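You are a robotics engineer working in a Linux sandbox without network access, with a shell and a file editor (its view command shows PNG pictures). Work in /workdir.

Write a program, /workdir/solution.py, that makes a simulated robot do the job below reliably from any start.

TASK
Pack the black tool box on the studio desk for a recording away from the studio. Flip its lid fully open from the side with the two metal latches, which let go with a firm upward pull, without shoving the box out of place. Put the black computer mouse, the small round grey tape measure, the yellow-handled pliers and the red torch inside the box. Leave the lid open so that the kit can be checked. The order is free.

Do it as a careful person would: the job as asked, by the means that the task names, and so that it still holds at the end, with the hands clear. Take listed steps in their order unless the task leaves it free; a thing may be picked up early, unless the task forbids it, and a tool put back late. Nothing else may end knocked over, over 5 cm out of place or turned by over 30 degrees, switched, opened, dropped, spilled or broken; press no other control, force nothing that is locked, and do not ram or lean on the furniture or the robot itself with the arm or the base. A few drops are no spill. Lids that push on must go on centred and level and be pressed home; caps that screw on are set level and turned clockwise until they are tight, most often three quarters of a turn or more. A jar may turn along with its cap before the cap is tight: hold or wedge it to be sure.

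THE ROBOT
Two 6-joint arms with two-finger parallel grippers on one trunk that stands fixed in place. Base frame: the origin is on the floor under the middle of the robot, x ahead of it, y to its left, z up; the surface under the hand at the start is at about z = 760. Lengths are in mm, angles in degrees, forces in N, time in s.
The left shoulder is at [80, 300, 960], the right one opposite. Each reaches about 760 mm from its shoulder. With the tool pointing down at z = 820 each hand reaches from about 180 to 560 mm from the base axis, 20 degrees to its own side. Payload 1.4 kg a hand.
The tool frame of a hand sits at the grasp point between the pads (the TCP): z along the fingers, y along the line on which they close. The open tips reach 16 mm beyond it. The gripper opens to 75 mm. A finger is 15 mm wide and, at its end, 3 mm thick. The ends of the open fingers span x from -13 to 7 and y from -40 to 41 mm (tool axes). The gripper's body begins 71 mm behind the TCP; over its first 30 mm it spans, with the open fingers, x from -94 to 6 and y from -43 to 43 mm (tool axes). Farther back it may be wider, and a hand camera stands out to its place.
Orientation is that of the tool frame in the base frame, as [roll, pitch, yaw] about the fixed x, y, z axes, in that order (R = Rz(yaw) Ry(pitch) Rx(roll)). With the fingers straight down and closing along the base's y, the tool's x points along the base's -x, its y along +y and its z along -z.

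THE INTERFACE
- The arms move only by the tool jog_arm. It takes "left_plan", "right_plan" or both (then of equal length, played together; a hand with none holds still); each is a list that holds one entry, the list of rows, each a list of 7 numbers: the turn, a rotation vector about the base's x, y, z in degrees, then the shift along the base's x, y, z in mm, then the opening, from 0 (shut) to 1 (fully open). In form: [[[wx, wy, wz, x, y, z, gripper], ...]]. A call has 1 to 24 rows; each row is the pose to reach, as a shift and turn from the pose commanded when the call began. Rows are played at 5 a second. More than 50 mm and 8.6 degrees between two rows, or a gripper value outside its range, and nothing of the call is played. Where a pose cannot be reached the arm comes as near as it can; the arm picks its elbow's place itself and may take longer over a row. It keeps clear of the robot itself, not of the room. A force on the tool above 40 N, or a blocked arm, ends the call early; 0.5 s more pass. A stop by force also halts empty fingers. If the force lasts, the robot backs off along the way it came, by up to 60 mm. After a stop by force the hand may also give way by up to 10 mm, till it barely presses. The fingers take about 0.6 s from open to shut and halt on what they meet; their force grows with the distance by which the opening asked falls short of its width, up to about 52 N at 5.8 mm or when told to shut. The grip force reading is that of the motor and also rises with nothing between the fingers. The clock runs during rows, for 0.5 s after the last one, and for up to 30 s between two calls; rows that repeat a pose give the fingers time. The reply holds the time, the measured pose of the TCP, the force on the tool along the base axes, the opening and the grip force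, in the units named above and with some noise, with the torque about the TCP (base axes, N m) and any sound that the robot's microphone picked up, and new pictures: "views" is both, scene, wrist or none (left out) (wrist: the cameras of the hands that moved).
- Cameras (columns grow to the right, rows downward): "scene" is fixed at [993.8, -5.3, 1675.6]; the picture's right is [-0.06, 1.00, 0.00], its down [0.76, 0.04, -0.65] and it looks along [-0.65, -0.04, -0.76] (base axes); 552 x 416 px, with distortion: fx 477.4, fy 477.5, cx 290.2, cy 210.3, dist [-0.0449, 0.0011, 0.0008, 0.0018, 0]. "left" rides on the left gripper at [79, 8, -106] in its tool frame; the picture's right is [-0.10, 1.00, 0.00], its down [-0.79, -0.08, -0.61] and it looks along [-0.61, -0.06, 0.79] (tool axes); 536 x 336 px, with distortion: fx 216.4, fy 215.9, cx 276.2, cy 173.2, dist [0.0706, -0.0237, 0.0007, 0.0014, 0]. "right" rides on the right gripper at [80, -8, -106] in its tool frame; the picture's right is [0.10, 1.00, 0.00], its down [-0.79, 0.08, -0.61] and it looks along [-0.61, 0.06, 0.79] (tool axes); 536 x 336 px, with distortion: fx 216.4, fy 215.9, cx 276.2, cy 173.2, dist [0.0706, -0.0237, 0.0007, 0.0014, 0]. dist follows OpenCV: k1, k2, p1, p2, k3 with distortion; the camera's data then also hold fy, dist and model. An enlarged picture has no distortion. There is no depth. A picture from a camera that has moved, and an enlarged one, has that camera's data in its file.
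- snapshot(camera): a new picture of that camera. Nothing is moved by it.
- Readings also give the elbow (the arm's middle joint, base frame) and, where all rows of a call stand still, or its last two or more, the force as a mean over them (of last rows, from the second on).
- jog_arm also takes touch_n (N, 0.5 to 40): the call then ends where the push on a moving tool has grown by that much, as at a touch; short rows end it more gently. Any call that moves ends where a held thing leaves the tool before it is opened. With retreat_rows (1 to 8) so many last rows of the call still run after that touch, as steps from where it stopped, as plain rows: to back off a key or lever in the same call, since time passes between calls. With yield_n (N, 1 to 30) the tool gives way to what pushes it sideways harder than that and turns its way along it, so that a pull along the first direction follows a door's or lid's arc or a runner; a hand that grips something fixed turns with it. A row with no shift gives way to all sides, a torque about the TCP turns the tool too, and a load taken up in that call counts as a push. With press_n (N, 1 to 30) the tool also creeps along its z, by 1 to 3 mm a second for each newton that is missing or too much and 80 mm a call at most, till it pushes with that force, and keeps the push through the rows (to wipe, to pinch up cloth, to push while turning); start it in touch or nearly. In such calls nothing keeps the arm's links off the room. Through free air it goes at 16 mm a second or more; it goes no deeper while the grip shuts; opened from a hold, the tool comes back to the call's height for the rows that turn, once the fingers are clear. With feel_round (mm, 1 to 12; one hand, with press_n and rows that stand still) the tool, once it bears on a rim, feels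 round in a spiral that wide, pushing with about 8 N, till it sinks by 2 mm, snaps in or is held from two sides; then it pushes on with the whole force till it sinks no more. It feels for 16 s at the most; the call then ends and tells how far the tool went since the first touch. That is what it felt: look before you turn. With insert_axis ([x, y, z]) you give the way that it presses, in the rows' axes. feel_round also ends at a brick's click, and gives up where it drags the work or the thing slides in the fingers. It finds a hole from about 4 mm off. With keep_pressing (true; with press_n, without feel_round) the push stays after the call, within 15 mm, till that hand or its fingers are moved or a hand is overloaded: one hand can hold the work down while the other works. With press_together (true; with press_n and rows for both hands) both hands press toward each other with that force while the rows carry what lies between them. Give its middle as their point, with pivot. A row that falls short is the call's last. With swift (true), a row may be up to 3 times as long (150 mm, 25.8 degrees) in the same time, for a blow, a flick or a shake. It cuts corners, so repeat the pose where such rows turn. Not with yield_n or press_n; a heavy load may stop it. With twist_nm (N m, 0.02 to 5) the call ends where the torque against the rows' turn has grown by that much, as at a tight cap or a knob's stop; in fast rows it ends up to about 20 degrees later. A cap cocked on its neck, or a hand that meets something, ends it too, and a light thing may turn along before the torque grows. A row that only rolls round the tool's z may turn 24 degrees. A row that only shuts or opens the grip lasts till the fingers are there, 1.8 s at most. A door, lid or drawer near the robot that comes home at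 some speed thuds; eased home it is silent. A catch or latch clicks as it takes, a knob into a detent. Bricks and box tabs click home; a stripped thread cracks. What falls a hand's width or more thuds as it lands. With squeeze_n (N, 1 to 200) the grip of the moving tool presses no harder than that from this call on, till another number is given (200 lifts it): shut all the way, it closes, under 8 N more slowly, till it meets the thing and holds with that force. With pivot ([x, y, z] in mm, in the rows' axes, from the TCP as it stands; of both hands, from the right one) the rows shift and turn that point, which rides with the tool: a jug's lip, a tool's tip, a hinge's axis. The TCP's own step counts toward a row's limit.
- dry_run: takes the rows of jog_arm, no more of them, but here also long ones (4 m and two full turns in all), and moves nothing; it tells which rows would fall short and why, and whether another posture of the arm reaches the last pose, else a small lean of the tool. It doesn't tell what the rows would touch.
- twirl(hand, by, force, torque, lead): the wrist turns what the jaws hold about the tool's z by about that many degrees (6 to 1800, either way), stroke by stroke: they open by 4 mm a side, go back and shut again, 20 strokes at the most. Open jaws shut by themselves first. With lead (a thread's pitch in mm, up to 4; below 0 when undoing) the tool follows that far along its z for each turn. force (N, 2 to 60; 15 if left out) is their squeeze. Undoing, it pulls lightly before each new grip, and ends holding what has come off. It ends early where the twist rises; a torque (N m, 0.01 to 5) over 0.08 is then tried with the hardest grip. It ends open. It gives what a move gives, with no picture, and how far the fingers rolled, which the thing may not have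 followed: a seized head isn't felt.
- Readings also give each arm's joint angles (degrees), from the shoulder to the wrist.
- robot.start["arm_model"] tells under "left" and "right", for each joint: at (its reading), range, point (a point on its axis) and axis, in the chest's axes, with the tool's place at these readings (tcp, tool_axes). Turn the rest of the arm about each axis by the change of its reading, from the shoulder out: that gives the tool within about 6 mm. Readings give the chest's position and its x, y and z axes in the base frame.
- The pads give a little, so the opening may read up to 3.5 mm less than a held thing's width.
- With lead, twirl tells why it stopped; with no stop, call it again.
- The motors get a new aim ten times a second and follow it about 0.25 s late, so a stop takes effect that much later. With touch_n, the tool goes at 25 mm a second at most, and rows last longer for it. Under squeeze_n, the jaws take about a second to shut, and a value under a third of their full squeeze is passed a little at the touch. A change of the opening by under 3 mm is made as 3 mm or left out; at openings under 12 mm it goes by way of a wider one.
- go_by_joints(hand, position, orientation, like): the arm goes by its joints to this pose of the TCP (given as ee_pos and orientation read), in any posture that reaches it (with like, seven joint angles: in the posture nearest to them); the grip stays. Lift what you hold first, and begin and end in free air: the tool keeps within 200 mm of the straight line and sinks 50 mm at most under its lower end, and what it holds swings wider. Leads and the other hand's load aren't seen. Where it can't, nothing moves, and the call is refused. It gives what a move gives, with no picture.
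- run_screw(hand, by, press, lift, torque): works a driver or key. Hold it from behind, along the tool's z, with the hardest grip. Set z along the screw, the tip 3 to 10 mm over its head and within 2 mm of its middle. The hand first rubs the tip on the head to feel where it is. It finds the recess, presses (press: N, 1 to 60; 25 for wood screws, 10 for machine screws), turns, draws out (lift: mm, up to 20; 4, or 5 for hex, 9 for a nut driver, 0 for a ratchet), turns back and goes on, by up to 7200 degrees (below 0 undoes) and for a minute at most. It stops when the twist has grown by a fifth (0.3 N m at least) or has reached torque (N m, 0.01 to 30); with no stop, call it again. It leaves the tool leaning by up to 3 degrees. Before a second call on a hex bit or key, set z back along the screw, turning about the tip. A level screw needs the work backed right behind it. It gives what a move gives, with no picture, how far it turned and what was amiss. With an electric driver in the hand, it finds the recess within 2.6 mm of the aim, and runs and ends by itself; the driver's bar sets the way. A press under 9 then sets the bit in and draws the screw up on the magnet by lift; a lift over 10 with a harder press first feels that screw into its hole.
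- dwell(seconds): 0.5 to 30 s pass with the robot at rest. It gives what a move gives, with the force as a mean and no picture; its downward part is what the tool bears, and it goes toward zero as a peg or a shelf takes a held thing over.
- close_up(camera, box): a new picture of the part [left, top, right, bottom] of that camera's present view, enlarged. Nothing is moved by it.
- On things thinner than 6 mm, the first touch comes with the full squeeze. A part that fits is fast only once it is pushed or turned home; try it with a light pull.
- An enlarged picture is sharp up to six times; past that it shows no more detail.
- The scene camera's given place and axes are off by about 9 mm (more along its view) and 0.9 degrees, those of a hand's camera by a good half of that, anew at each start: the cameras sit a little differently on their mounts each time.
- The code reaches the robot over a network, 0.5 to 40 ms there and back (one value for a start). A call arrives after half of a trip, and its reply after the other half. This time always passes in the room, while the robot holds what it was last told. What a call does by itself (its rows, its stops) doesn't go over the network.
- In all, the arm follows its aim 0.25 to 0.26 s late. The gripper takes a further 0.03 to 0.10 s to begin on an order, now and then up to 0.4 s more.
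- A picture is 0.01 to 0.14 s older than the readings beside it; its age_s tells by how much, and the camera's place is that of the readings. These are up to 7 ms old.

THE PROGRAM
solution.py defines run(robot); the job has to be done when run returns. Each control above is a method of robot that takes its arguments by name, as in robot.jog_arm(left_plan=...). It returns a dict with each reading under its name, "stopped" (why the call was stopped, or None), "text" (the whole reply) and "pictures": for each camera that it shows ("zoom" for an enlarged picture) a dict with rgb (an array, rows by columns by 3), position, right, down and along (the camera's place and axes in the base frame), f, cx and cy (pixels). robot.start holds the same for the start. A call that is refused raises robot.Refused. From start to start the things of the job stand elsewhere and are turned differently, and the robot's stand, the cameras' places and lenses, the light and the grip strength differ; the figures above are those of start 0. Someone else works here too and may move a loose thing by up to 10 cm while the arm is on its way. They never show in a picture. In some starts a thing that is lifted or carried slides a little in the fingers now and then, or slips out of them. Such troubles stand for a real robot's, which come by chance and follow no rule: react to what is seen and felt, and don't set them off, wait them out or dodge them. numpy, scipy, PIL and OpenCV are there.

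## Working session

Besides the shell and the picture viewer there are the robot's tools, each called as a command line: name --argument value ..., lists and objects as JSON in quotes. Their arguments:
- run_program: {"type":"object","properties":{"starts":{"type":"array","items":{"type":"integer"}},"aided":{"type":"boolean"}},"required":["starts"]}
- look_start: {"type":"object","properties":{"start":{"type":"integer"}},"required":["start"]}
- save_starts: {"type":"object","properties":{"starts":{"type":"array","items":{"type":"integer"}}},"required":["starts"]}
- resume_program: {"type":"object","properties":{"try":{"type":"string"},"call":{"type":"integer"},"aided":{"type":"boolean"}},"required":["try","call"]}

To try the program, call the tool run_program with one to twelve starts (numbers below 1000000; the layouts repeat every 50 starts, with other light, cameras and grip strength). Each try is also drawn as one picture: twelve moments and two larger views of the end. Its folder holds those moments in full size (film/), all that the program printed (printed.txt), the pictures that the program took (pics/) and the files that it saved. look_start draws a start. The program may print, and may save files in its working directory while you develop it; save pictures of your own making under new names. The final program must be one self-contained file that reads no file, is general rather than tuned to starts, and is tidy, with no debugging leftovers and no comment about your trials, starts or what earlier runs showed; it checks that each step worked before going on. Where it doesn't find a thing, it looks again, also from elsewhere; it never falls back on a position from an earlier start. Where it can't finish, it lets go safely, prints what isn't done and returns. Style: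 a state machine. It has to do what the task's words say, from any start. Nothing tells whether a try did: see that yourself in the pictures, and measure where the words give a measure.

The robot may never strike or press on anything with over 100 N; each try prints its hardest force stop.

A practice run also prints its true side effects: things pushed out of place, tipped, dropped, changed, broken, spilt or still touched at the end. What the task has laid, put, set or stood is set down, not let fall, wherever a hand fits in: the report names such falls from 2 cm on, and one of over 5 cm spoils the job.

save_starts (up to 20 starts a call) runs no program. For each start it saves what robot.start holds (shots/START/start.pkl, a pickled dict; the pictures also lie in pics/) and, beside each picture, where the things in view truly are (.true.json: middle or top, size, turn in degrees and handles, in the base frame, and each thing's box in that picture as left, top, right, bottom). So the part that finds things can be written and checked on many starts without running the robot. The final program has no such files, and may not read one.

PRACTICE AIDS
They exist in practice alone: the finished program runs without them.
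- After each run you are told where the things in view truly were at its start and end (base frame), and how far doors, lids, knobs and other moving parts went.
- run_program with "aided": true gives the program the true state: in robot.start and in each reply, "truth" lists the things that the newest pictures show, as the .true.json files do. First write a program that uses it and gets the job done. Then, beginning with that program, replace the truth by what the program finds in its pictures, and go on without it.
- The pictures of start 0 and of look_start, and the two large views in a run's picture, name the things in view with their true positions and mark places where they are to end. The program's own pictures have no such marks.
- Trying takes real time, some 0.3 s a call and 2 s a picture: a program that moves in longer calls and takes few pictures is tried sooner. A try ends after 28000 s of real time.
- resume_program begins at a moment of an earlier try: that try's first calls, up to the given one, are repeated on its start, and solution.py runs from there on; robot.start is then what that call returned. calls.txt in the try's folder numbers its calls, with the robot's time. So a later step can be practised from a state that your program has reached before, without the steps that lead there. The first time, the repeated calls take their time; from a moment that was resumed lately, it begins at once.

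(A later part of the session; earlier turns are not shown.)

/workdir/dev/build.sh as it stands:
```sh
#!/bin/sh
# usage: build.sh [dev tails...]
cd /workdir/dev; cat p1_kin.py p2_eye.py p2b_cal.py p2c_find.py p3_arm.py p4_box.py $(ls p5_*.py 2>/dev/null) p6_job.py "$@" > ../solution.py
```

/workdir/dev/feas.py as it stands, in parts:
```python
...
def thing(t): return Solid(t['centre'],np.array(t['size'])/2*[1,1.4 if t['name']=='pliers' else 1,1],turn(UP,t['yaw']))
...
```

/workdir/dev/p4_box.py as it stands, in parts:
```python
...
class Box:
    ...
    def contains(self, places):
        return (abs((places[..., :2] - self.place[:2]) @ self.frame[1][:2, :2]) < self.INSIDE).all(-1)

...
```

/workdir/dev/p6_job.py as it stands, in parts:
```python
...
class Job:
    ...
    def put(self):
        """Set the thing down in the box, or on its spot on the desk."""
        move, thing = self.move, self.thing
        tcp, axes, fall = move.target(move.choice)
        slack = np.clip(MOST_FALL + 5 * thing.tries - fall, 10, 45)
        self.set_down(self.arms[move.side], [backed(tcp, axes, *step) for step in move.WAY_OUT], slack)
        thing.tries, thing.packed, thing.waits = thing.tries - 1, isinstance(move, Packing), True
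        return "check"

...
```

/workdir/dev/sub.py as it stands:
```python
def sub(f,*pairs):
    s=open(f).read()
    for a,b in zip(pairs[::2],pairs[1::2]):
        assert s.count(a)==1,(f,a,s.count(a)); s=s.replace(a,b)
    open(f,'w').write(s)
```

```bash
cd /workdir/dev; cat > /tmp/e1.py <<'EOF'
import sys; sys.path.insert(0,'.')
from sub import sub
sub('p6_job.py', """        thing.tries, thing.packed, thing.waits = thing.tries - 1, isinstance(move, Packing), True
""", """        thing.tries, thing.waits = thing.tries - 1, True
        thing.packed = isinstance(move, Packing) or self.box.contains(thing.place)
""")
EOF
python3 /tmp/e1.py; cat p4_box.py | sed -n 1,259p; cat state.py; ./build.sh state.py tail_log.py; python3 -m py_compile ../solution.py
```

```text
# ----------------------------------------------------------------- the box

class Box:
    """The tool box: its place (x, y, yaw) and its lid's angle."""

    HINGE = np.array([0.0, 106.0, 124.0])
    BAR_HEIGHT, LID_TOP, FLOOR, WIDE_OPEN = 191.0, 177.0, 4.0, 105.0
    INSIDE = np.array([190.0, 94.0])

    def __init__(self, place, angle=0.0):
        self.place, self.angle = np.array(place, float), angle

    @property
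    def frame(self):
        return np.append(self.place[:2], DESK), about(2, self.place[2])

    @property
    def is_open(self):
        return self.angle > 98

    def contains(self, places):
        return (abs((places[..., :2] - self.place[:2]) @ self.frame[1][:2, :2]) < self.INSIDE).all(-1)

    def lid_frame(self, angle):
        """The frame in which the lid, at any angle, keeps the coordinates it has when shut."""
        hinge, axes = pose_of(self.frame, self.HINGE, about(0, -np.asarray(angle, float)))
        return hinge - apply(axes, self.HINGE), axes

    @staticmethod
    def block(frame, centre, half, radius=0.0):
        return Solid(pose_of(frame, centre)[0], np.subtract(half, radius), frame[1], radius)

    def body(self):
        return [self.block(self.frame, (0, 0, 62), (199, 105, 62), 2)]

    def walls(self):
        return [self.block(self.frame, centre, half) for s in (-1, 1)
                for centre, half in (((0, 100 * s, 62), (199, 5, 62)), ((195 * s, 0, 62), (4, 105, 62)))]

    def lid(self, angle):
        return [self.block(self.lid_frame(angle), (0, 0, 150), (199, 105, 27), 10)]

    def bar(self, angle):
        return [self.block(self.lid_frame(angle), (0, 0, 187), (88, 12, 11), 6)]

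    def skirt(self, angle):
        return [self.block(self.lid_frame(angle), (0, -102, 150), (199, 3, 27))]

    def lid_load(self, angle):
        """The force at the bar that carries the lid."""
        return 6.0 * np.cos(np.radians(angle + 16)) * self.lid_frame(angle / 2 + 10)[1][:, 2]

    def solids(self):
        return (self.walls() if self.angle > 45 else self.body()) + self.lid(self.angle) + self.bar(self.angle)

    def fittings(self, views):
        """How well the views bear out the latches on the shut box's front and the hinges on its back."""
        return agreement(FITTING_EDGES, "grey", 0.6, views, *frames(self.place + grid((-3, 0, 3), (-3, 0, 3), [0]))).max()

    def agreement(self, views, states, sigma):
        """How well the views bear out states (x, y, yaw, lid angle) of the box."""
        body = frames(states)
        hinge, axes = pose_of(body, self.HINGE, about(0, -states[:, 3]))
        lid = hinge - apply(axes, self.HINGE), axes
        shapes = (RIM_EDGES, OPEN_LID_EDGES) if states[0, 3] > 45 else (BODY_EDGES, LID_EDGES)
        parts = [agreement(shape, "grey", sigma, views, *frame, margin=300) for shape, frame in zip(shapes, (body, lid))]
        return (np.mean(parts, 0) + np.min(parts, 0)) / 2

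    def fit(self, views, reach, angles):
        """The best state within `reach` mm of the present place, and its score; a far one has to be clearly better."""
        spread = np.array([reach, reach, reach / 4])
        bounds = np.append(self.place - spread, angles[0]), np.append(self.place + spread, angles[1])
        states = RANDOM.uniform(*bounds, (reach ** 2, 4))
        states = states[peaks(states * (1, 1, 3, 1), self.agreement(views, states, 3.5), 25, 12)]
        states = np.vstack([states, np.append(self.place, np.clip(self.angle, *angles))])
        for sigma in (2.5, 1.2, 0.6):
            states, scores = polish(lambda x: self.agreement(views, x, sigma), states, np.multiply(sigma, (4, 4, 1.2, 2)), 5, 30, *bounds)
        best = np.argmax(scores - np.interp(np.linalg.norm(states[:, :2] - self.place[:2], axis=1), (12, 40), (0, 0.09)))
        return climb(lambda x: self.agreement(views, x, 0.6), states[best, None], (1.5, 1.5, 0.4, 0.8), 4, 6, 80, *bounds)


def room_and_gap(side, q, hand, solids, enough=25.0):
    """How comfortable postures are, in mm: the lesser of their joint room and their clearance."""
    value = np.minimum(3 * joint_room(side, q), enough)
    reached = value > 0
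    if reached.any():
        value[reached] = np.minimum(value[reached], clearance(side, q[reached], hand, solids))
    return np.where(reached, value, value - 60)


def wrist_levers(side, q, way):
    """The torque in N m on each wrist joint from one newton on the fingertips."""
    tcp, axes, _ = forward(side, np.nan_to_num(q)[..., None, :] + 0.01 * np.eye(7, 6, -1)[[0, 4, 5, 6]])
    tips = (tcp + 16 * axes[..., 2]) @ way
    return np.degrees(tips[..., 1:] - tips[..., :1]) / 10


class Lift:
    """A way for one hand to hold the carry bar and raise the lid to an angle, with a load in N on the wrist.

    The bar turns in the fingers only late in the swing, where that friction no longer drags the box along.
    """

    LOW, HIGH = (-1, -45, -45, -48, -25), (1, 50, 45, 48, 25)

    def __init__(self, box, side, angle, solids, lean=0.0, load=0.0):
        self.box, self.side, self.angle, self.solids, self.lean, self.load = box, side, angle, solids, lean, load
        self.choice, self.value = search(self.score, self.LOW, self.HIGH, 1500, 5)
        self.held = None

    def poses(self, angle, back=0.0, choices=None):
        flip, tilt, first_lean, last_lean, along = (self.choice if choices is None else choices).T
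        lean = first_lean + (last_lean - first_lean) * np.interp(angle, (max(self.angle - 55, 0), self.angle), (0, 1))
        axes = about(0, lean) @ tool_axes(180 * (flip > 0), tilt)
        point = np.multiply.outer(along, (1, 0, 0)) + self.box.BAR_HEIGHT * UP
        back = back + straddle(point, axes, 24, self.box.LID_TOP + 1)
        return pose_of(self.box.lid_frame(angle), point - axes[..., 2] * back[..., None], axes)

    def posture(self, angle, back=0.0, choices=None):
        return inverse(self.side, *self.poses(angle, back, choices))

    def holding(self, angle):
        """The hand's pose at a lid angle, with the bar as it was last gripped."""
        return pose_of(self.box.lid_frame(angle), *self.held)

    def rolled(self, tcp, axes, most, least):
        """The posture with the hand rolled the way the lid opens, by as much as the joints allow."""
        q = inverse(self.side, tcp, turn(self.box.frame[1][:, 0], -np.linspace(most, least, 25)) @ axes, nearest=True)
        return q[np.minimum(joint_room(self.side, q), 8).argmax()]

    def angle_at(self, tcp):
        """The lid angle at which the hand on the bar would be as high as this."""
        angles = np.arange(56.0)
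        return np.interp(tcp[2], self.holding(angles)[0][:, 2], angles)

    def score(self, choices):
        hand, values = hand_balls(45)[12:], []
        steps = [(angle, 0) for angle in np.linspace(0, self.angle, int(self.angle / 20) + 2)] + [(0, 30), (self.angle, 30)]
        for angle, back in steps:
            solids = self.solids + self.box.body() + self.box.lid(angle)
            values.append(room_and_gap(self.side, self.posture(angle, back, choices), hand, solids, 18) + (back > 0) * 6)
        _, tilt, first_lean, last_lean, along = (choices - (0, 0, self.lean, self.lean, 0)).T
        strain = (tilt / 25) ** 2 + (first_lean / 18) ** 2 + (last_lean / 22) ** 2 + (along / 15) ** 2
        torque = self.load * abs(wrist_levers(self.side, self.posture(0, 0, choices), UP)).max(-1)
        strain += 15 * np.maximum(torque - 1.1, 0) ** 2
        return np.min(values, 0) - strain - ((choices[:, 2] - choices[:, 3]) / 30) ** 2


class Push:
    """A way for the shut fingers of the other hand to get under the raised lid and push it over."""

    LOW, HIGH = (-60, -140, -60, -60, -35, -20, -180), (60, 140, 60, 60, 20, 40, 180)
    LAST = 88.0

    def __init__(self, box, side, wedge, solids, holder):
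        self.box, self.side, self.wedge, self.solids, self.holder = box, side, wedge, solids, holder
        self.first = wedge / 2
        self.choice, self.value = search(self.score, self.LOW, self.HIGH, 4000, 7)

    def poses(self, angle, back=0.0, choices=None):
        choices = self.choice if choices is None else choices
        share = ((np.asarray(angle) - self.first) / (self.LAST - self.first))[..., None]
        along, heading, rise = np.moveaxis(choices[..., 0:6:2] * (1 - share) + choices[..., 1:6:2] * share, -1, 0)
        depth = np.interp(angle, (30, 75), (0, 46)) + 0 * along
        tip = pose_of(self.box.lid_frame(angle), np.stack([along, 0 * along - 68 + depth / 5, 124 + depth], -1))[0]
        axes = tool_axes(self.box.place[2] + 90 + heading, 90 + rise) @ about(2, choices[..., 6])
        return tip - axes[..., 2] * (16 + back), axes

    def posture(self, angle, back=0.0, choices=None):
        return inverse(self.side, *self.poses(angle, back, choices))

    def score(self, choices):
        hand, box, values = hand_balls(0), self.box, []
        fixed = self.solids + box.body()
        for back in (0, 35, 70):
            solids = fixed + self.holder + box.lid(self.wedge) + (box.lid(0) if back == 70 else [])
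            values.append(room_and_gap(self.side, self.posture(self.first, back, choices), hand, solids))
        values.append(room_and_gap(self.side, self.posture(self.wedge, 0, choices), hand, fixed + self.holder))
        for angle in np.linspace(self.wedge, self.LAST, 6):
            q = self.posture(angle, 0, choices)
            values.append(room_and_gap(self.side, q, hand[18:], fixed + box.lid(angle)) + 8)
            if angle > 55:
                values.append(room_and_gap(self.side, q, hand[:18], box.skirt(angle)) + 8)
        return np.min(values, 0) - 0.04 * abs(choices[:, 2:4]).sum(1) - 0.01 * abs(choices[:, :2]).sum(1)


class Blow:
    """A brisk stroke of the shut fingers that jerks the latches open while the other hand has the carry bar.

    The box is lighter than the latches' hold, so a steady pull alone mostly lifts it whole.
    Each level holds the rows of the hand on the bar and those of the striking one, as shifts in mm toward
    the hinge and upward. The former also rolls with the lid, and its EASE rows keep a freed lid from shutting.
    """

    def __init__(self, box, side, solids):
        self.box, self.side, self.solids = box, side, solids
        self.choice, self.value = search(self.score, self.LOW, self.HIGH, 5000, 8)

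    def posture(self, shift, choices=None, height=None):
        """The posture with the fingertips shifted from the touch, when the box hangs by `height`."""
        origin, axes = self.box.frame
        frame = origin + (self.HANG if height is None else height) * UP, axes
        q = inverse(self.side, *pose_of(frame, *self.touch(self.choice if choices is None else choices)))
        return swung(self.side, q, axes[:, 1:] @ shift)

    def score(self, choices):
        hand, way = hand_balls(0), [self.posture(shift, choices) for shift in ((0, 0), self.START, *self.PASSES)]
        values = [room_and_gap(self.side, q, hand[18:], self.box.solids(), 15) for q in way[:2]]
        values += [room_and_gap(self.side, q, hand, self.solids, 15) for q in way]
        rate = np.nan_to_num(np.linalg.norm(way[1] - way[0], axis=-1)) / np.linalg.norm(self.START)
        levers = wrist_levers(self.side, way[0], self.box.frame[1][:, 1:] @ unit(self.START))
        give = 1000 * (levers ** 2 / Arm.STIFFNESS[3:]).sum(-1)
        return np.min(values, 0) - self.strain(choices) - 5 * give - 10 * np.maximum(rate - 0.3, 0)


class Flick(Blow):
    """Upward, under the lip between the two latches, with the box hanging just over the desk."""

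    LOW, HIGH = (-20, -75, -15, -180), (20, 75, 30, 180)
    HANG, LEAN, TUG, START, CLEAR = 36.0, 0.0, (15, 90), (-2, -52), (-42, -20)
    PASSES, EASE = ((18, 95), (-42, 75), (-2, -70), CLEAR), [(0, -31, 6)]
    LEVELS = (([(0, -20, 0), (0, -36, 0)], [(18, 93), (-42, 75), (-50, 60)]),
              ([(-22, 50, 0), (-6, -93, 0), (-22, -6, 0)], [(-18, -74), (26, -10), (-16, 129), (-50, 60)]))
    TIP = np.array([(x + t * widen, s * (3 + 6 * t), 16 - 30 * t)
                    for x, widen in ((-8, -18), (-1, -8), (6, 2)) for s in (-1, 1) for t in np.linspace(0, 1.2, 37)])

    def hook(self, choices):
        """Tool axes, the spot of the fingertips that meets the lip, and how steeply they slope off it there."""
        axes = tool_axes(90 + choices[..., 1], 90 - choices[..., 2]) @ about(2, choices[..., 3])
        x, y, z = np.moveaxis(self.TIP @ np.swapaxes(axes, -1, -2), -1, 0)
        depth = y.max(-1, keepdims=True) - y
        low, top, high = ((z - 8 * np.maximum(depth - d, 0)).max(-1) for d in (2.5, 4.5, 5.5))
        return axes, np.stack([x[..., ::37].mean(-1), y.max(-1), top], -1), np.degrees(np.arctan2(high - low, 3))

    def touch(self, choices):
        axes, spot, _ = self.hook(choices)
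        return np.multiply.outer(choices[..., 0], (1, 0, 0)) + (0, -103, 126) - spot, axes

    def strain(self, choices):
        return (choices[:, 0] / 8) ** 2 + 0.4 * np.maximum(self.hook(choices)[2] - 15, 0)


class Knock(Blow):
    """Level, on the wall under the hinge: for latches that face away, out of the arms' reach."""

    LOW, HIGH = (-120, -60, -10, -180), (120, 60, 60, 180)
    HANG, LEAN, TUG, START, CLEAR = 0.0, -8.0, (90, 80), (75, 0), (75, 0)
    PASSES, EASE = ((-50, 0),), [(-20, 0, 14), (0, 5, 10)]
    LEVELS = (([(40, -65, 0), (105, 65, 0)], [(88, 0), (-58, 12), (30, 0), CLEAR]),
              ([(30, 25, 13), (88, 135, 9)], [(84, 0), (-63, 20), (40, -5), CLEAR]))

    def touch(self, choices):
        axes = tool_axes(choices[..., 1] - 90, 90 - choices[..., 2]) @ about(2, choices[..., 3])
        return np.multiply.outer(choices[..., 0], (1, 0, 0)) + (0, 104, 118) - 16 * axes[..., 2], axes

    def strain(self, choices):
        return 6 + (choices[:, 0] / 30) ** 2 + (choices[:, 1] / 25) ** 2 + ((choices[:, 2] - 10) / 15) ** 2
VERBOSE=1; DEV_PATIENCE=8
```

run_program --starts '[87,91,73,58]' --aided true

```text
start 87: the program ran to its end; ended at 890 s after 452 calls; force stops 1, the hardest at 40 N; side effects: none; picture: runs/075_start87/film.png
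truly, at the start (base frame, mm): tool box lid middle [541.0, 105.0, 927.0], turned to -0.0 degrees (shut 0.0, open 105.0); computer mouse middle [549.0, -267.0, 779.0], turned -143.0 degrees; tool box middle [540.0, 105.0, 821.0], turned 115.0 degrees; tape measure middle [295.0, 137.0, 793.0], turned -91.0 degrees; pliers middle [351.0, -281.0, 768.0], turned 21.0 degrees; torch middle [281.0, 1.0, 782.0], turned -87.0 degrees; notepad middle [430.0, 480.0, 764.0], turned -90.0 degrees; tumbler middle [540.0, -460.0, 806.0], turned -90.0 degrees; water bottle middle [640.0, 440.0, 866.0], turned -90.0 degrees; mug middle [570.0, -580.0, 807.0], turned -30.0 degrees; controller stop key middle [720.0, -302.0, 794.0], slid to -0.0 (shut 0.0, open 3.0); controller undo key middle [720.0, -336.0, 794.0], slid to -0.0 (shut 0.0, open 3.0); controller play key middle [720.0, -268.0, 794.0], slid to -0.0 (shut 0.0, open 3.0); controller bounce key middle [720.0, -370.0, 794.0], slid to -0.0 (shut 0.0, open 3.0); controller record key middle [720.0, -234.0, 794.0], slid to -0.0 (shut 0.0, open 3.0); controller arm key middle [720.0, -200.0, 794.0], slid to -0.0 (shut 0.0, open 3.0)
truly, at the end (base frame, mm): tool box lid middle [364.0, 44.0, 977.0], turned to 105.0 degrees (shut 0.0, open 105.0); computer mouse middle [503.0, 200.0, 794.0], turned -176.0 degrees; tool box middle [525.0, 111.0, 821.0], turned 112.0 degrees; tape measure middle [484.0, 79.0, 803.0], turned 91.0 degrees; pliers middle [504.0, 140.0, 772.0], turned -85.0 degrees; torch middle [558.0, 97.0, 785.0], turned 92.0 degrees
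truly, parts that move: tool box lid turns from 0 (shut) to 105 (open) degrees: -0 at the start, -0 to 105 on the way, 105 at the end; controller stop key slides from 0 (shut) to 3 (open) mm: -0 at the start, -0 to -0 on the way, -0 at the end; controller undo key slides from 0 (shut) to 3 (open) mm: -0 at the start, -0 to -0 on the way, -0 at the end; controller play key slides from 0 (shut) to 3 (open) mm: -0 at the start, -0 to -0 on the way, -0 at the end; controller bounce key slides from 0 (shut) to 3 (open) mm: -0 at the start, -0 to -0 on the way, -0 at the end; controller record key slides from 0 (shut) to 3 (open) mm: -0 at the start, -0 to -0 on the way, -0 at the end; controller arm key slides from 0 (shut) to 3 (open) mm: -0 at the start, -0 to -0 on the way, -0 at the end; controller level fader slides from 0 (shut) to 70 (open) mm: 35 at the start, 35 to 35 on the way, 35 at the end
5
  grip 36.2 [ 1.7 -1.   1.6]
  over 28.4 true z [127. 193.] tilt 37 
  set 28.4 [-3.2 -0.3 -2. ] true z [-4. 61.] tilt 37 
  left true z [-7. 57.] tilt 36 [-11.8  12.5  -2.8]
  spot 2 True torch [-9.7  5.  -1.7] 0.59 true z [-7. 57.] tilt 36 [-2.1  7.5 -1.1]
tape measure Packing left [ -0.5 -32.4   8.7  -0.   74.7  -9.   46.1  27.9  91.3 -32.3   3.2] 13.83 loss 0.0 fall 0.85
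  hover [-0.1  2.5 -4. ] 0.37 rival [ 0.1 -0.1 -0.4] 0.37 true z [ 0. 67.] tilt 1 [-1.3  2.5  3.2]
  hover [5.1 1.3 1.3] 0.36 rival [  -0.1    0.1 -179.6] 0.36 true z [ 0. 67.] tilt 1 [-6.5  2.3  0. ]
  down [ 0.6 -1.   0. ] dz 0.16 103.62
  grip 31.9 [ 2.3 -1.7  0.1]
  over 31.9 true z [124. 196.] tilt 4 
  set 31.9 [ 2.7  6.1 16. ] true z [15. 89.] tilt 5 
  left true z [ 3. 84.] tilt 12 [-9.3 -2.2 -1. ]
  spot 2 True tape measure [-39.3  69.6  15. ] 0.36 true z [ 3. 84.] tilt 12 [ 30.  -71.7 -16.1]
  spot 3 True tape measure [ -8.2 -10.5 178. ] 0.32 true z [ 3. 84.] tilt 12 [  -1.     8.3 -179.1]
  spot 4 True tape measure [ -8.1 -11.1 177.7] 0.4 true z [ 3. 84.] tilt 12 [  -1.2    8.9 -178.7]
mouse Staging right [   0.5    3.8   -8.     2.3   87.1  264.4 -199.2  100.2] 5.01 loss 8.0 fall 0.0
  hover [-0.7 -1.4  3. ] 0.33 rival [   3.5   -2.  -170.9] 0.38 true z [ 0. 38.] tilt 0 [ 0.1 14.2 19.6]
  hover [8.9 1.5 0.7] 0.3 rival [ 98.4 -23.4 -11.9] 0.35 true z [ 0. 38.] tilt 0 [-9.4 11.4 21.7]
  down [-0.1  5.8  7. ] dz -7.67 44.2
  grip 61.8 [0.3 5.5 6.7]
  over 60.5 true z [ 72. 110.] tilt 0 
  set 60.5 [ 0.2 -0.   2.2] true z [ 4. 42.] tilt 0 
  left true z [ 0. 38.] tilt 0 [ 4.3 -3.8  3. ]
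  spot 2 False mouse [  4.5 -11.3   5.9] 0.53 true z [ 0. 38.] tilt 0 [-0.1  7.6 -3. ]
mouse Packing left [  0.5  24.3  -0.4  -0.4  75.4  92.4 -11.4  34.1  91.   22.9  -7.9] 12.32 loss 0.0 fall 17.53
  hover [-0.9  1.  -1.1] 0.47 rival [-0.2  0.2 -0.1] 0.47 true z [ 0. 38.] tilt 0 [ 0.8  6.6 -1.8]
  hover [-1.9 -1.8 -3.1] 0.32 rival [  39.7 -129.3  -88.6] 0.36 true z [ 0. 38.] tilt 0 [2.5 9.  1.3]
  down [ 1.5  0.6 -0.5] dz -0.13 59.14
  grip 61.6 [ 1.5 -0.4 -0.5]
  over 61.3 true z [139. 206.] tilt 16 
  set 61.3 [ 0.3 -0.2  1.4] true z [ 8. 75.] tilt 16 
  left true z [11. 56.] tilt 4 [-2.3  9.9  3. ]
  spot 2 True mouse [  4.6   2.9 358.7] 0.42 true z [11. 56.] tilt 4 [-6.8  7.   4.3]
  spot 3 True mouse [  2.8  -1.2 359.2] 0.49 true z [11. 56.] tilt 4 [-5.  11.1  3.8]
== 445 finish t 865
box fit [-9.6 -6.7  0.3] 101.51 0.31 0.16
== 452 done t 890
The kit is in the box and the lid is open.

start 91: the program ran to its end; ended at 1009 s after 536 calls; force stops 0; side effects: none; picture: runs/075_start91/film.png
truly, at the start (base frame, mm): tool box lid middle [559.0, 134.0, 927.0], turned to -0.0 degrees (shut 0.0, open 105.0); computer mouse middle [596.0, -339.0, 779.0], turned 5.0 degrees; tool box middle [558.0, 133.0, 821.0], turned 120.0 degrees; tape measure middle [283.0, 256.0, 793.0], turned 105.0 degrees; pliers middle [354.0, -269.0, 768.0], turned -124.0 degrees; torch middle [284.0, -30.0, 782.0], turned -69.0 degrees; tumbler middle [540.0, -460.0, 806.0], turned -90.0 degrees; notepad middle [430.0, 480.0, 764.0], turned -90.0 degrees; mug middle [570.0, -580.0, 807.0], turned -30.0 degrees; controller stop key middle [720.0, -302.0, 794.0], slid to -0.0 (shut 0.0, open 3.0); controller play key middle [720.0, -268.0, 794.0],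 slid to -0.0 (shut 0.0, open 3.0); controller undo key middle [720.0, -336.0, 794.0], slid to -0.0 (shut 0.0, open 3.0); controller record key middle [720.0, -234.0, 794.0], slid to -0.0 (shut 0.0, open 3.0); controller bounce key middle [720.0, -370.0, 794.0], slid to -0.0 (shut 0.0, open 3.0); controller arm key middle [720.0, -200.0, 794.0], slid to -0.0 (shut 0.0, open 3.0); transport controller middle [760.0, -320.0, 775.0], turned -90.0 degrees
truly, at the end (base frame, mm): tool box lid middle [417.0, 55.0, 977.0], turned to 105.0 degrees (shut 0.0, open 105.0); computer mouse middle [567.0, 125.0, 807.0], turned -158.0 degrees; tool box middle [568.0, 143.0, 821.0], turned 120.0 degrees; tape measure middle [587.0, 42.0, 798.0], turned 111.0 degrees; pliers middle [582.0, 109.0, 772.0], turned -55.0 degrees; torch middle [492.0, 177.0, 786.0], turned 96.0 degrees; lid middle [640.0, 440.0, 970.0], turned -90.0 degrees; notepad middle [431.0, 488.0, 764.0], turned -87.0 degrees
truly, parts that move: tool box lid turns from 0 (shut) to 105 (open) degrees: -0 at the start, -0 to 105 on the way, 105 at the end; controller stop key slides from 0 (shut) to 3 (open) mm: -0 at the start, -0 to -0 on the way, -0 at the end; controller play key slides from 0 (shut) to 3 (open) mm: -0 at the start, -0 to -0 on the way, -0 at the end; controller undo key slides from 0 (shut) to 3 (open) mm: -0 at the start, -0 to -0 on the way, -0 at the end; controller record key slides from 0 (shut) to 3 (open) mm: -0 at the start, -0 to -0 on the way, -0 at the end; controller bounce key slides from 0 (shut) to 3 (open) mm: -0 at the start, -0 to -0 on the way, -0 at the end; controller arm key slides from 0 (shut) to 3 (open) mm: -0 at the start, -0 to -0 on the way, -0 at the end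; controller level fader slides from 0 (shut) to 70 (open) mm: 35 at the start, 35 to 35 on the way, 35 at the end
ll 15.02
  hover [ 2.1 -6.5 -3. ] 0.33 rival [-130.   -66.    33.7] 0.42 true z [ 0. 38.] tilt 0 [-0.9  2.9  0.7]
  hover [-14.    3.6   4. ] 0.18 rival [ -84.6  -53.6 -136.5] 0.45 true z [ 0. 38.] tilt 0 [15.1 -7.  -6. ]
== 431 find t 807
  spot 2 False mouse [-1.8  0.8 -3.7] 0.44 true z [ 0. 38.] tilt 0 [ 2.9 -4.2  1.7]
  spot 3 False mouse [ 0.6 -2.8 -1.6] 0.57 true z [ 0. 38.] tilt 0 [ 0.5 -0.6 -0.4]
mouse Packing left [ -0.5  30.2   2.1  -1.2  90.  -20.6  -6.   15.  -58.1  25.4  12.6] 14.84 loss 0.0 fall 14.57
  hover [ 4.6 -1.9 -0.5] 0.35 rival [-131.9  -75.8   54.5] 0.38 true z [ 0. 38.] tilt 0 [-4.1  1.4  0.1]
  hover [-14.    8.5   4. ] 0.15 rival [ -83.6  -53.9 -131.4] 0.43 true z [ 0. 38.] tilt 0 [13.9 -9.1 -4.3]
== 450 find t 845
  spot 2 False mouse [ 104.4 -102.9 -292.3] 0.34 true z [ 0. 38.] tilt 0 [-104.5  102.3  -68. ]
  spot 3 False mouse [0.9 1.2 1.3] 0.52 true z [ 0. 38.] tilt 0 [-0.9 -1.8 -1.6]
mouse Packing left [ -0.5  30.5   2.9  -1.7  89.  -22.2  -5.1  23.5 -55.7  29.9  11.8] 14.65 loss 0.0 fall 14.21
  hover [ 4.2 -3.9 -1.5] 0.35 rival [-124.1  -69.5   31.6] 0.38 true z [ 0. 38.] tilt 0 [-5.1  2.1 -0.2]
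  hover [-14.    5.9   0. ] 0.15 rival [  34.8  -52.2 -303.8] 0.44 true z [ 0. 38.] tilt 0 [12.5 -7.5 -1.3]
  down [-1.7  0.  -0.1] dz 0.92 39.26
  grip 59.3 [-0.9 -0.7  0.3]
  over 59.3 true z [143. 191.] tilt 9 
  call 486 the left forearm leant on something, up to 5 N
  set 59.3 [ 7.   3.2 14.8] true z [  4. 103.] tilt 31 
  call 488 the left forearm leant on something, up to 6 N
  call 489 the left forearm leant on something, up to 5 N
  left true z [ 2. 92.] tilt 26 [ -0.1   1.  -13.3]
  spot 2 True mouse [ 48.1 -18.9 349.5] 0.34 true z [ 2. 92.] tilt 26 [-48.2  19.9  -2.8]
  spot 3 True mouse [ -3.2   8.5 180.6] 0.33 true z [ 2. 92.] tilt 26 [  3.1  -7.5 166.1]
  spot 4 True mouse [ 53.8 -21.5 169.2] 0.32 true z [ 2. 92.] tilt 26 [-53.9  22.5 177.5]
  spot 2 True mouse [-110.1   27.6  355.5] 0.32 true z [ 2. 92.] tilt 26 [110.1 -26.6  -8.8]
  spot 3 True mouse [-11.8 144.5 174.3] 0.3 true z [ 2. 92.] tilt 26 [  11.8 -143.5  172.4]
  spot 4 True mouse [-89.9  26.3 153.8] 0.3 true z [ 2. 92.] tilt 26 [  89.8  -25.3 -167.1]
  spot 2 False mouse [122.6 172.3 367.9] 0.36 true z [ 2. 92.] tilt 26 [-122.6 -171.3  -21.2]
  spot 3 False mouse [138.  281.8 370.5] 0.4 true z [ 2. 92.] tilt 26 [-138.1   79.2  -23.8]
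== 526 finish t 970
box fit [ 7.1  4.5 -0. ] 101.4 0.33 0.18
== 536 done t 1009
The kit is in the box and the lid is open.

start 73: the program ran to its end; ended at 895 s after 466 calls; force stops 0; side effects: none; picture: runs/075_start73/film.png
truly, at the start (base frame, mm): tool box lid middle [556.0, 164.0, 927.0], turned to -0.0 degrees (shut 0.0, open 105.0); computer mouse middle [645.0, -273.0, 779.0], turned 152.0 degrees; tool box middle [555.0, 164.0, 821.0], turned 87.0 degrees; tape measure middle [356.0, 277.0, 793.0], turned 52.0 degrees; pliers middle [416.0, -280.0, 768.0], turned 29.0 degrees; torch middle [332.0, 35.0, 782.0], turned 131.0 degrees; tumbler middle [590.0, -410.0, 806.0], turned -90.0 degrees; notepad middle [480.0, 530.0, 764.0], turned -90.0 degrees; mug middle [620.0, -530.0, 807.0], turned -30.0 degrees; controller undo key middle [770.0, -286.0, 794.0], slid to -0.0 (shut 0.0, open 3.0); controller bounce key middle [770.0, -320.0, 794.0], slid to -0.0 (shut 0.0, open 3.0); controller stop key middle [770.0, -252.0, 794.0], slid to -0.0 (shut 0.0, open 3.0); controller play key middle [770.0, -218.0, 794.0], slid to -0.0 (shut 0.0, open 3.0); controller record key middle [770.0, -184.0, 794.0], slid to -0.0 (shut 0.0, open 3.0); controller arm key middle [770.0, -150.0, 794.0], slid to -0.0 (shut 0.0, open 3.0); transport controller middle [810.0, -270.0, 775.0], turned -90.0 degrees
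truly, at the end (base frame, mm): tool box lid middle [367.0, 195.0, 977.0], turned to 105.0 degrees (shut 0.0, open 105.0); computer mouse middle [531.0, 155.0, 787.0], turned -160.0 degrees; tool box middle [542.0, 186.0, 821.0], turned 87.0 degrees; tape measure middle [522.0, 318.0, 797.0], turned 95.0 degrees; pliers middle [534.0, 97.0, 772.0], turned -57.0 degrees; torch middle [592.0, 143.0, 786.0], turned -80.0 degrees
truly, parts that move: tool box lid turns from 0 (shut) to 105 (open) degrees: -0 at the start, -0 to 105 on the way, 105 at the end; controller undo key slides from 0 (shut) to 3 (open) mm: -0 at the start, -0 to -0 on the way, -0 at the end; controller bounce key slides from 0 (shut) to 3 (open) mm: -0 at the start, -0 to -0 on the way, -0 at the end; controller stop key slides from 0 (shut) to 3 (open) mm: -0 at the start, -0 to -0 on the way, -0 at the end; controller play key slides from 0 (shut) to 3 (open) mm: -0 at the start, -0 to -0 on the way, -0 at the end; controller record key slides from 0 (shut) to 3 (open) mm: -0 at the start, -0 to -0 on the way, -0 at the end; controller arm key slides from 0 (shut) to 3 (open) mm: -0 at the start, -0 to -0 on the way, -0 at the end; controller level fader slides from 0 (shut) to 70 (open) mm: 35 at the start, 35 to 35 on the way, 35 at the end
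rue z [ 0. 67.] tilt 1 [-12.1  -7.4   0.6]
  down [ 0.5 -2.4 -2.1] dz 2.16 56.88
  grip 32.2 [0.8 0.8 1.6]
  over 32.2 true z [135. 206.] tilt 4 
  set 32.2 [-0.9 -1.5 -1.5] true z [ 7. 78.] tilt 5 
  left true z [ 4. 71.] tilt 1 [ 0.7 -8.8  3.1]
  spot 2 True tape measure [-1.7  7.5  6.3] 0.34 true z [ 4. 71.] tilt 1 [  2.4 -16.3  -3.2]
  spot 3 True tape measure [ -4.4   5.3 185.3] 0.4 true z [ 4. 71.] tilt 1 [  5.1 -14.1 177.8]
pliers Packing right [ -0.5 -14.8   2.3 -42.5  49.  -28.   -9.2  21.1 -82.8 -33.5  27.8] 10.46 loss 0.0 fall 15.18
  hover [-2.1  0.2  0.6] 0.56 rival [ 2.1 -1.8 -0.9] 0.44 true z [-2. 17.] tilt 1 [-11.7 -60.8  31.9]
  hover [1.4 1.3 0.3] 0.53 rival [-0.1  0.  -0. ] 0.53 true z [-2. 17.] tilt 1 [-13.9 -61.9  31.8]
  down [-0.3 -1.4  3.2] dz -3.19 107.18
  grip 12.9 [ 0.9 -4.   3.7]
  over 12.9 true z [119. 163.] tilt 31 
  set 12.9 [ 3.5 -1.6  7.8] true z [-1. 39.] tilt 31 
  left true z [ 2. 21.] tilt 1 [-38.8 -45.9  16.7]
  spot 2 True pliers [ -4.4  -2.9 355.4] 0.71 true z [ 2. 21.] tilt 1 [-34.4 -43.   21.3]
mouse Packing right [ -0.4  -6.   11.3  -7.   90.  -29.8   7.1  57.5 -81.1 -33.2  23.9] 2.12 loss 4.86 fall 27.32
  hover [ 0.6  0.5 -1.8] 0.43 rival [-107.1 -110.4 -183.7] 0.35 true z [ 0. 38.] tilt 0 [ -8.2 -17.8  -5.1]
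  hover [ 3.4 -0.5 -2. ] 0.37 rival [  60.4  -43.6 -161.2] 0.35 true z [ 0. 38.] tilt 0 [-11.5 -17.1  -3.7]
  down [-0.6 -2.7  4.6] dz -5.07 35.57
  grip 62.2 [-0.6 -2.3  4.9]
  over 62.2 true z [129. 224.] tilt 28 
  set 62.2 [-1.1 -2.5  3.4] true z [ 2. 95.] tilt 27 
  left true z [-6. 61.] tilt 26 [ -8.4 -21.   -0.5]
  spot 2 True mouse [ 58.5  32.8 157.4] 0.35 true z [-6. 61.] tilt 26 [ -66.9  -53.8 -157.9]
  spot 3 True mouse [ 35.2  15.2 351.4] 0.33 true z [-6. 61.] tilt 26 [-43.6 -36.1   8. ]
  spot 4 True mouse [-11.1 -13.  354.9] 0.35 true z [-6. 61.] tilt 26 [ 2.6 -8.   4.6]
  spot 2 True mouse [-42.9 163.5 207. ] 0.35 true z [-6. 61.] tilt 26 [ 34.5 175.5 152.5]
  spot 3 True mouse [-65.1 182.1 162.6] 0.41 true z [-6. 61.] tilt 26 [  56.7  156.9 -163.2]
  spot 2 False mouse [ -1.6 290.3  65.5] 0.38 true z [-6. 61.] tilt 26 [ -6.8  48.7 -66. ]
  spot 3 False mouse [-177.2  318.1  162.9] 0.37 true z [-6. 61.] tilt 26 [ 168.7   20.9 -163.4]
  spot 4 False mouse [-166.1  139.7   84.9] 0.4 true z [-6. 61.] tilt 26 [ 157.7 -160.7  -85.4]
== 453 finish t 852
box fit [-1.2  3.  -0.9] 103.83 0.29 0.14
box fit [-2.1  2.9 -1. ] 103.38 0.34 0.2
== 466 done t 895
The kit is in the box and the lid is open.

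start 58: the program ran to its end; ended at 1040 s after 533 calls; force stops 0; side effects: none; picture: runs/075_start58/film.png
truly, at the start (base frame, mm): tool box lid middle [525.0, 21.0, 927.0], turned to -0.0 degrees (shut 0.0, open 105.0); computer mouse middle [485.0, -330.0, 779.0], turned -68.0 degrees; tool box middle [526.0, 21.0, 821.0], turned -92.0 degrees; tape measure middle [336.0, 158.0, 793.0], turned 164.0 degrees; pliers middle [298.0, -352.0, 768.0], turned 124.0 degrees; torch middle [341.0, -127.0, 782.0], turned -74.0 degrees; notepad middle [430.0, 430.0, 764.0], turned -90.0 degrees; water bottle middle [640.0, 390.0, 866.0], turned -90.0 degrees; tumbler middle [540.0, -510.0, 806.0], turned -90.0 degrees; lid middle [640.0, 390.0, 970.0], turned -90.0 degrees; controller record key middle [720.0, -284.0, 794.0], slid to -0.0 (shut 0.0, open 3.0); controller play key middle [720.0, -318.0, 794.0], slid to -0.0 (shut 0.0, open 3.0); controller arm key middle [720.0, -250.0, 794.0], slid to -0.0 (shut 0.0, open 3.0); controller stop key middle [720.0, -352.0, 794.0], slid to -0.0 (shut 0.0, open 3.0); controller undo key middle [720.0, -386.0, 794.0], slid to -0.0 (shut 0.0, open 3.0); controller bounce key middle [720.0, -420.0, 794.0], slid to -0.0 (shut 0.0, open 3.0)
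truly, at the end (base frame, mm): tool box lid middle [689.0, 11.0, 977.0], turned to 105.0 degrees (shut 0.0, open 105.0); computer mouse middle [567.0, 136.0, 783.0], turned -32.0 degrees; tool box middle [515.0, 19.0, 821.0], turned -93.0 degrees; tape measure middle [559.0, -81.0, 797.0], turned 128.0 degrees; pliers middle [512.0, -12.0, 802.0], turned -102.0 degrees; torch middle [509.0, 32.0, 786.0], turned 106.0 degrees; notepad middle [430.0, 430.0, 764.0], turned -90.0 degrees; lid middle [640.0, 390.0, 970.0], turned -90.0 degrees
truly, parts that move: tool box lid turns from 0 (shut) to 105 (open) degrees: -0 at the start, -0 to 105 on the way, 105 at the end; controller record key slides from 0 (shut) to 3 (open) mm: -0 at the start, -0 to -0 on the way, -0 at the end; controller play key slides from 0 (shut) to 3 (open) mm: -0 at the start, -0 to -0 on the way, -0 at the end; controller arm key slides from 0 (shut) to 3 (open) mm: -0 at the start, -0 to -0 on the way, -0 at the end; controller stop key slides from 0 (shut) to 3 (open) mm: -0 at the start, -0 to -0 on the way, -0 at the end; controller undo key slides from 0 (shut) to 3 (open) mm: -0 at the start, -0 to -0 on the way, -0 at the end; controller bounce key slides from 0 (shut) to 3 (open) mm: -0 at the start, -0 to -0 on the way, -0 at the end; controller track knob turns from 0 (shut) to 270 (open) degrees: 0 at the start, 0 to 0 on the way, 0 at the end
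-1.6  3.5 -0. ] 0.65 rival [   0.1    0.  -360.1] 0.65 true z [-2. 17.] tilt 1 [28.4  8.6  0.6]
  hover [-1.1  0.6 -0. ] 0.64 rival [   0.1    0.  -360. ] 0.64 true z [-2. 17.] tilt 1 [29.   8.5  0.6]
  down [ 2.6 -1.5  1. ] dz -1.26 142.11
  grip 49.7 [ 2.9 -1.4  1.2]
  over 49.7 true z [143. 203.] tilt 17 
  set 49.7 [ 0.5 -0.3  6.4] true z [ 8. 71.] tilt 17 
  left true z [28. 55.] tilt 4 [5.8 5.8 0. ]
  spot 2 True pliers [ -1.   20.6 360.1] 0.48 true z [28. 55.] tilt 4 [  6.8 -14.8  -0.1]
  spot 3 True pliers [ -1.   20.6 360. ] 0.43 true z [28. 55.] tilt 4 [  6.8 -14.8   0. ]
  spot 4 True pliers [  8.3   6.5 356.4] 0.4 true z [28. 55.] tilt 4 [-2.5 -0.7  3.6]
  spot 2 True pliers [ 16.1  19.9 358.8] 0.51 true z [28. 55.] tilt 4 [-10.3 -14.1   1.2]
  spot 3 True pliers [ 11.5  10.9 357.9] 0.54 true z [28. 55.] tilt 4 [-5.7 -5.1  2.1]
  spot 2 False pliers [-300.5  -51.2  369.1] 0.36 true z [28. 55.] tilt 4 [-53.7  57.   -9.1]
  spot 3 False pliers [ 14.3 271.7 425.4] 0.34 true z [28. 55.] tilt 4 [ -8.5  94.1 -65.4]
  spot 4 False pliers [ 188.1 -233.2  195.5] 0.33 true z [28. 55.] tilt 4 [ 177.7 -121.   164.6]
== 455 find t 894
  spot 2 False mouse [ 50.  -34.   -1.4] 0.57 true z [ 0. 38.] tilt 0 [19.7 12.8 -6.7]
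mouse Packing right [  -0.5   23.3   -5.8    0.    89.1 -110.5   36.4   14.5   60.1   40.5  -17.4] 17.19 loss 0.0 fall 13.4
  hover [-2.   1.4 -4. ] 0.4 rival [117.5 -99.4  23.8] 0.41 true z [ 0. 38.] tilt 0 [21.7 11.4 -2.7]
  hover [-1.6  3.6 -3.2] 0.33 rival [ 112.5 -104.6   18.5] 0.5 true z [ 0. 38.] tilt 0 [22.   8.4 -1.6]
== 473 find t 932
  spot 2 False mouse [ 2.4  2.9 -3.9] 0.48 true z [ 0. 38.] tilt 0 [17.9  9.1 -0.9]
mouse Packing right [  -0.5   22.5   -5.4   -7.7   43.7 -110.8   31.1   34.6   56.6   41.7  -13.3] 14.89 loss 0.0 fall 13.53
  hover [-5.  -1.9  1. ] 0.34 rival [ 119.6 -112.5   43.2] 0.48 true z [ 0. 38.] tilt 0 [23.  11.  -1.9]
  hover [-3.2  0.5  0.3] 0.35 rival [118.   90.  283.4] 0.46 true z [ 0. 38.] tilt 0 [21.3  8.6 -1.3]
  down [ 0.9 -0.3  0.1] dz -0.42 97.43
  grip 60.8 [2.2 0.5 1.2]
  over 60.8 true z [125. 203.] tilt 19 
  set 60.8 [1.  0.3 3.3] true z [-4. 73.] tilt 19 
  left true z [-3. 49.] tilt 14 [ 7.1  3.1 -2.9]
  spot 2 True mouse [-0.9 -1.8  5.2] 0.41 true z [-3. 49.] tilt 14 [ 8.   4.9 -8.1]
  spot 3 True mouse [-0.4 -7.2 -3. ] 0.47 true z [-3. 49.] tilt 14 [ 7.6 10.3  0.1]
== 523 finish t 1002
box fit [ 4.9 -1.9 -0.3] 102.62 0.31 0.11
== 533 done t 1040
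The kit is in the box and the lid is open.
```

```bash
cd /workdir/dev; cat audit_a.txt audit_b.txt | sort -n | sed -e 's/open_lid [lr] box str\[[-0-9 ]*\]//g' | cut -c1-330
```

```text
0 A 77s   | park/open_lid r box [3 3 158]
1 A 75s   | park/open_lid r box [3 3 158]
2 A 85s   | park/open_lid r box [3 3 158]
3 B 150s  
4 A 94s  unlatch r fixed [140 5 5] | look_at/find_box/unlatch r fixed [5 5 42] |  | park/open_lid r box [3 3 158]
5 B 115s  unlatch r fixed [140 1 1] | look_at/find_box/unlatch r fixed [1 1 52]
6 A 158s   | park/open_lid r box [3 3 158]
7 B 255s  set_down/put r fixed [2 2 110]
8 A 172s   | park/open_lid r box [3 3 158]
9 A 84s   | park/open_lid r box [3 3 158]
10 B 119s  
11 A 98s   | park/open_lid r box [3 3 158] | set_down/put r fixed [-4 -4 126]
12 A 97s   | park/open_lid r box [3 3 158] | set_down/put r fixed [4 4 97]
13 B 89s  unlatch r things [158 -4 -4] | look_at/find_box/unlatch r things [-4 -4 289]
14 A 76s   | park/open_lid r box [3 3 158]
15 B 118s  
16 A 90s   | park/open_lid r box [3 3 158]
17 A 92s   | park/open_lid r box [3 3 158]
18 A 107s   | park/open_lid r box [3 3 158]
19 B 149s  
20 B 161s  pick r box [40 9 9] | set_down/put r box [9 9 37]
21 B 144s  set_down/put r box [120 6 6]
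22 C 91s  
23 B 138s  
24 B 178s  unlatch r things [158 7 7] | look_at/find_box/unlatch r things [7 7 287]
25 A 170s   | park/open_lid r box [3 3 158]
26 A 123s   | park/open_lid r box [3 3 158]
27 A 122s  unlatch r fixed [140 7 7] | jolt/unlatch r arm str[-1 -1 16] | jolt/unlatch r arm str[-1 -1 16] | look_at/find_box/unlatch r fixed [8 8 59] |  | park/open_lid r box [3 3 158]
28 B 199s  
29 A 102s   | park/open_lid r box [3 3 158]
30 C 128s  
31 A 87s   | park/open_lid r box [3 3 158]
32 B 197s  set_down/put r fixed [9 9 103] | look_at/spot/seek/check l fixed [9 9 40]
33 B 116s  
34 B 137s  
35 A 92s  
36 A 83s   | park/open_lid r box [3 3 158]
37 B 125s  
38 B 113s  
39 B 107s  
40 A 86s   | park/open_lid r box [3 3 158]
41 B 92s  
42 B 101s  
43 A 94s   | park/open_lid r box [3 3 158]
44 C 136s  pick r box [47 5 5] | set_down/put r box [5 3 159]
45 A 87s   | park/open_lid r box [3 3 158]
47 A 87s   | park/open_lid r box [3 3 158]
```

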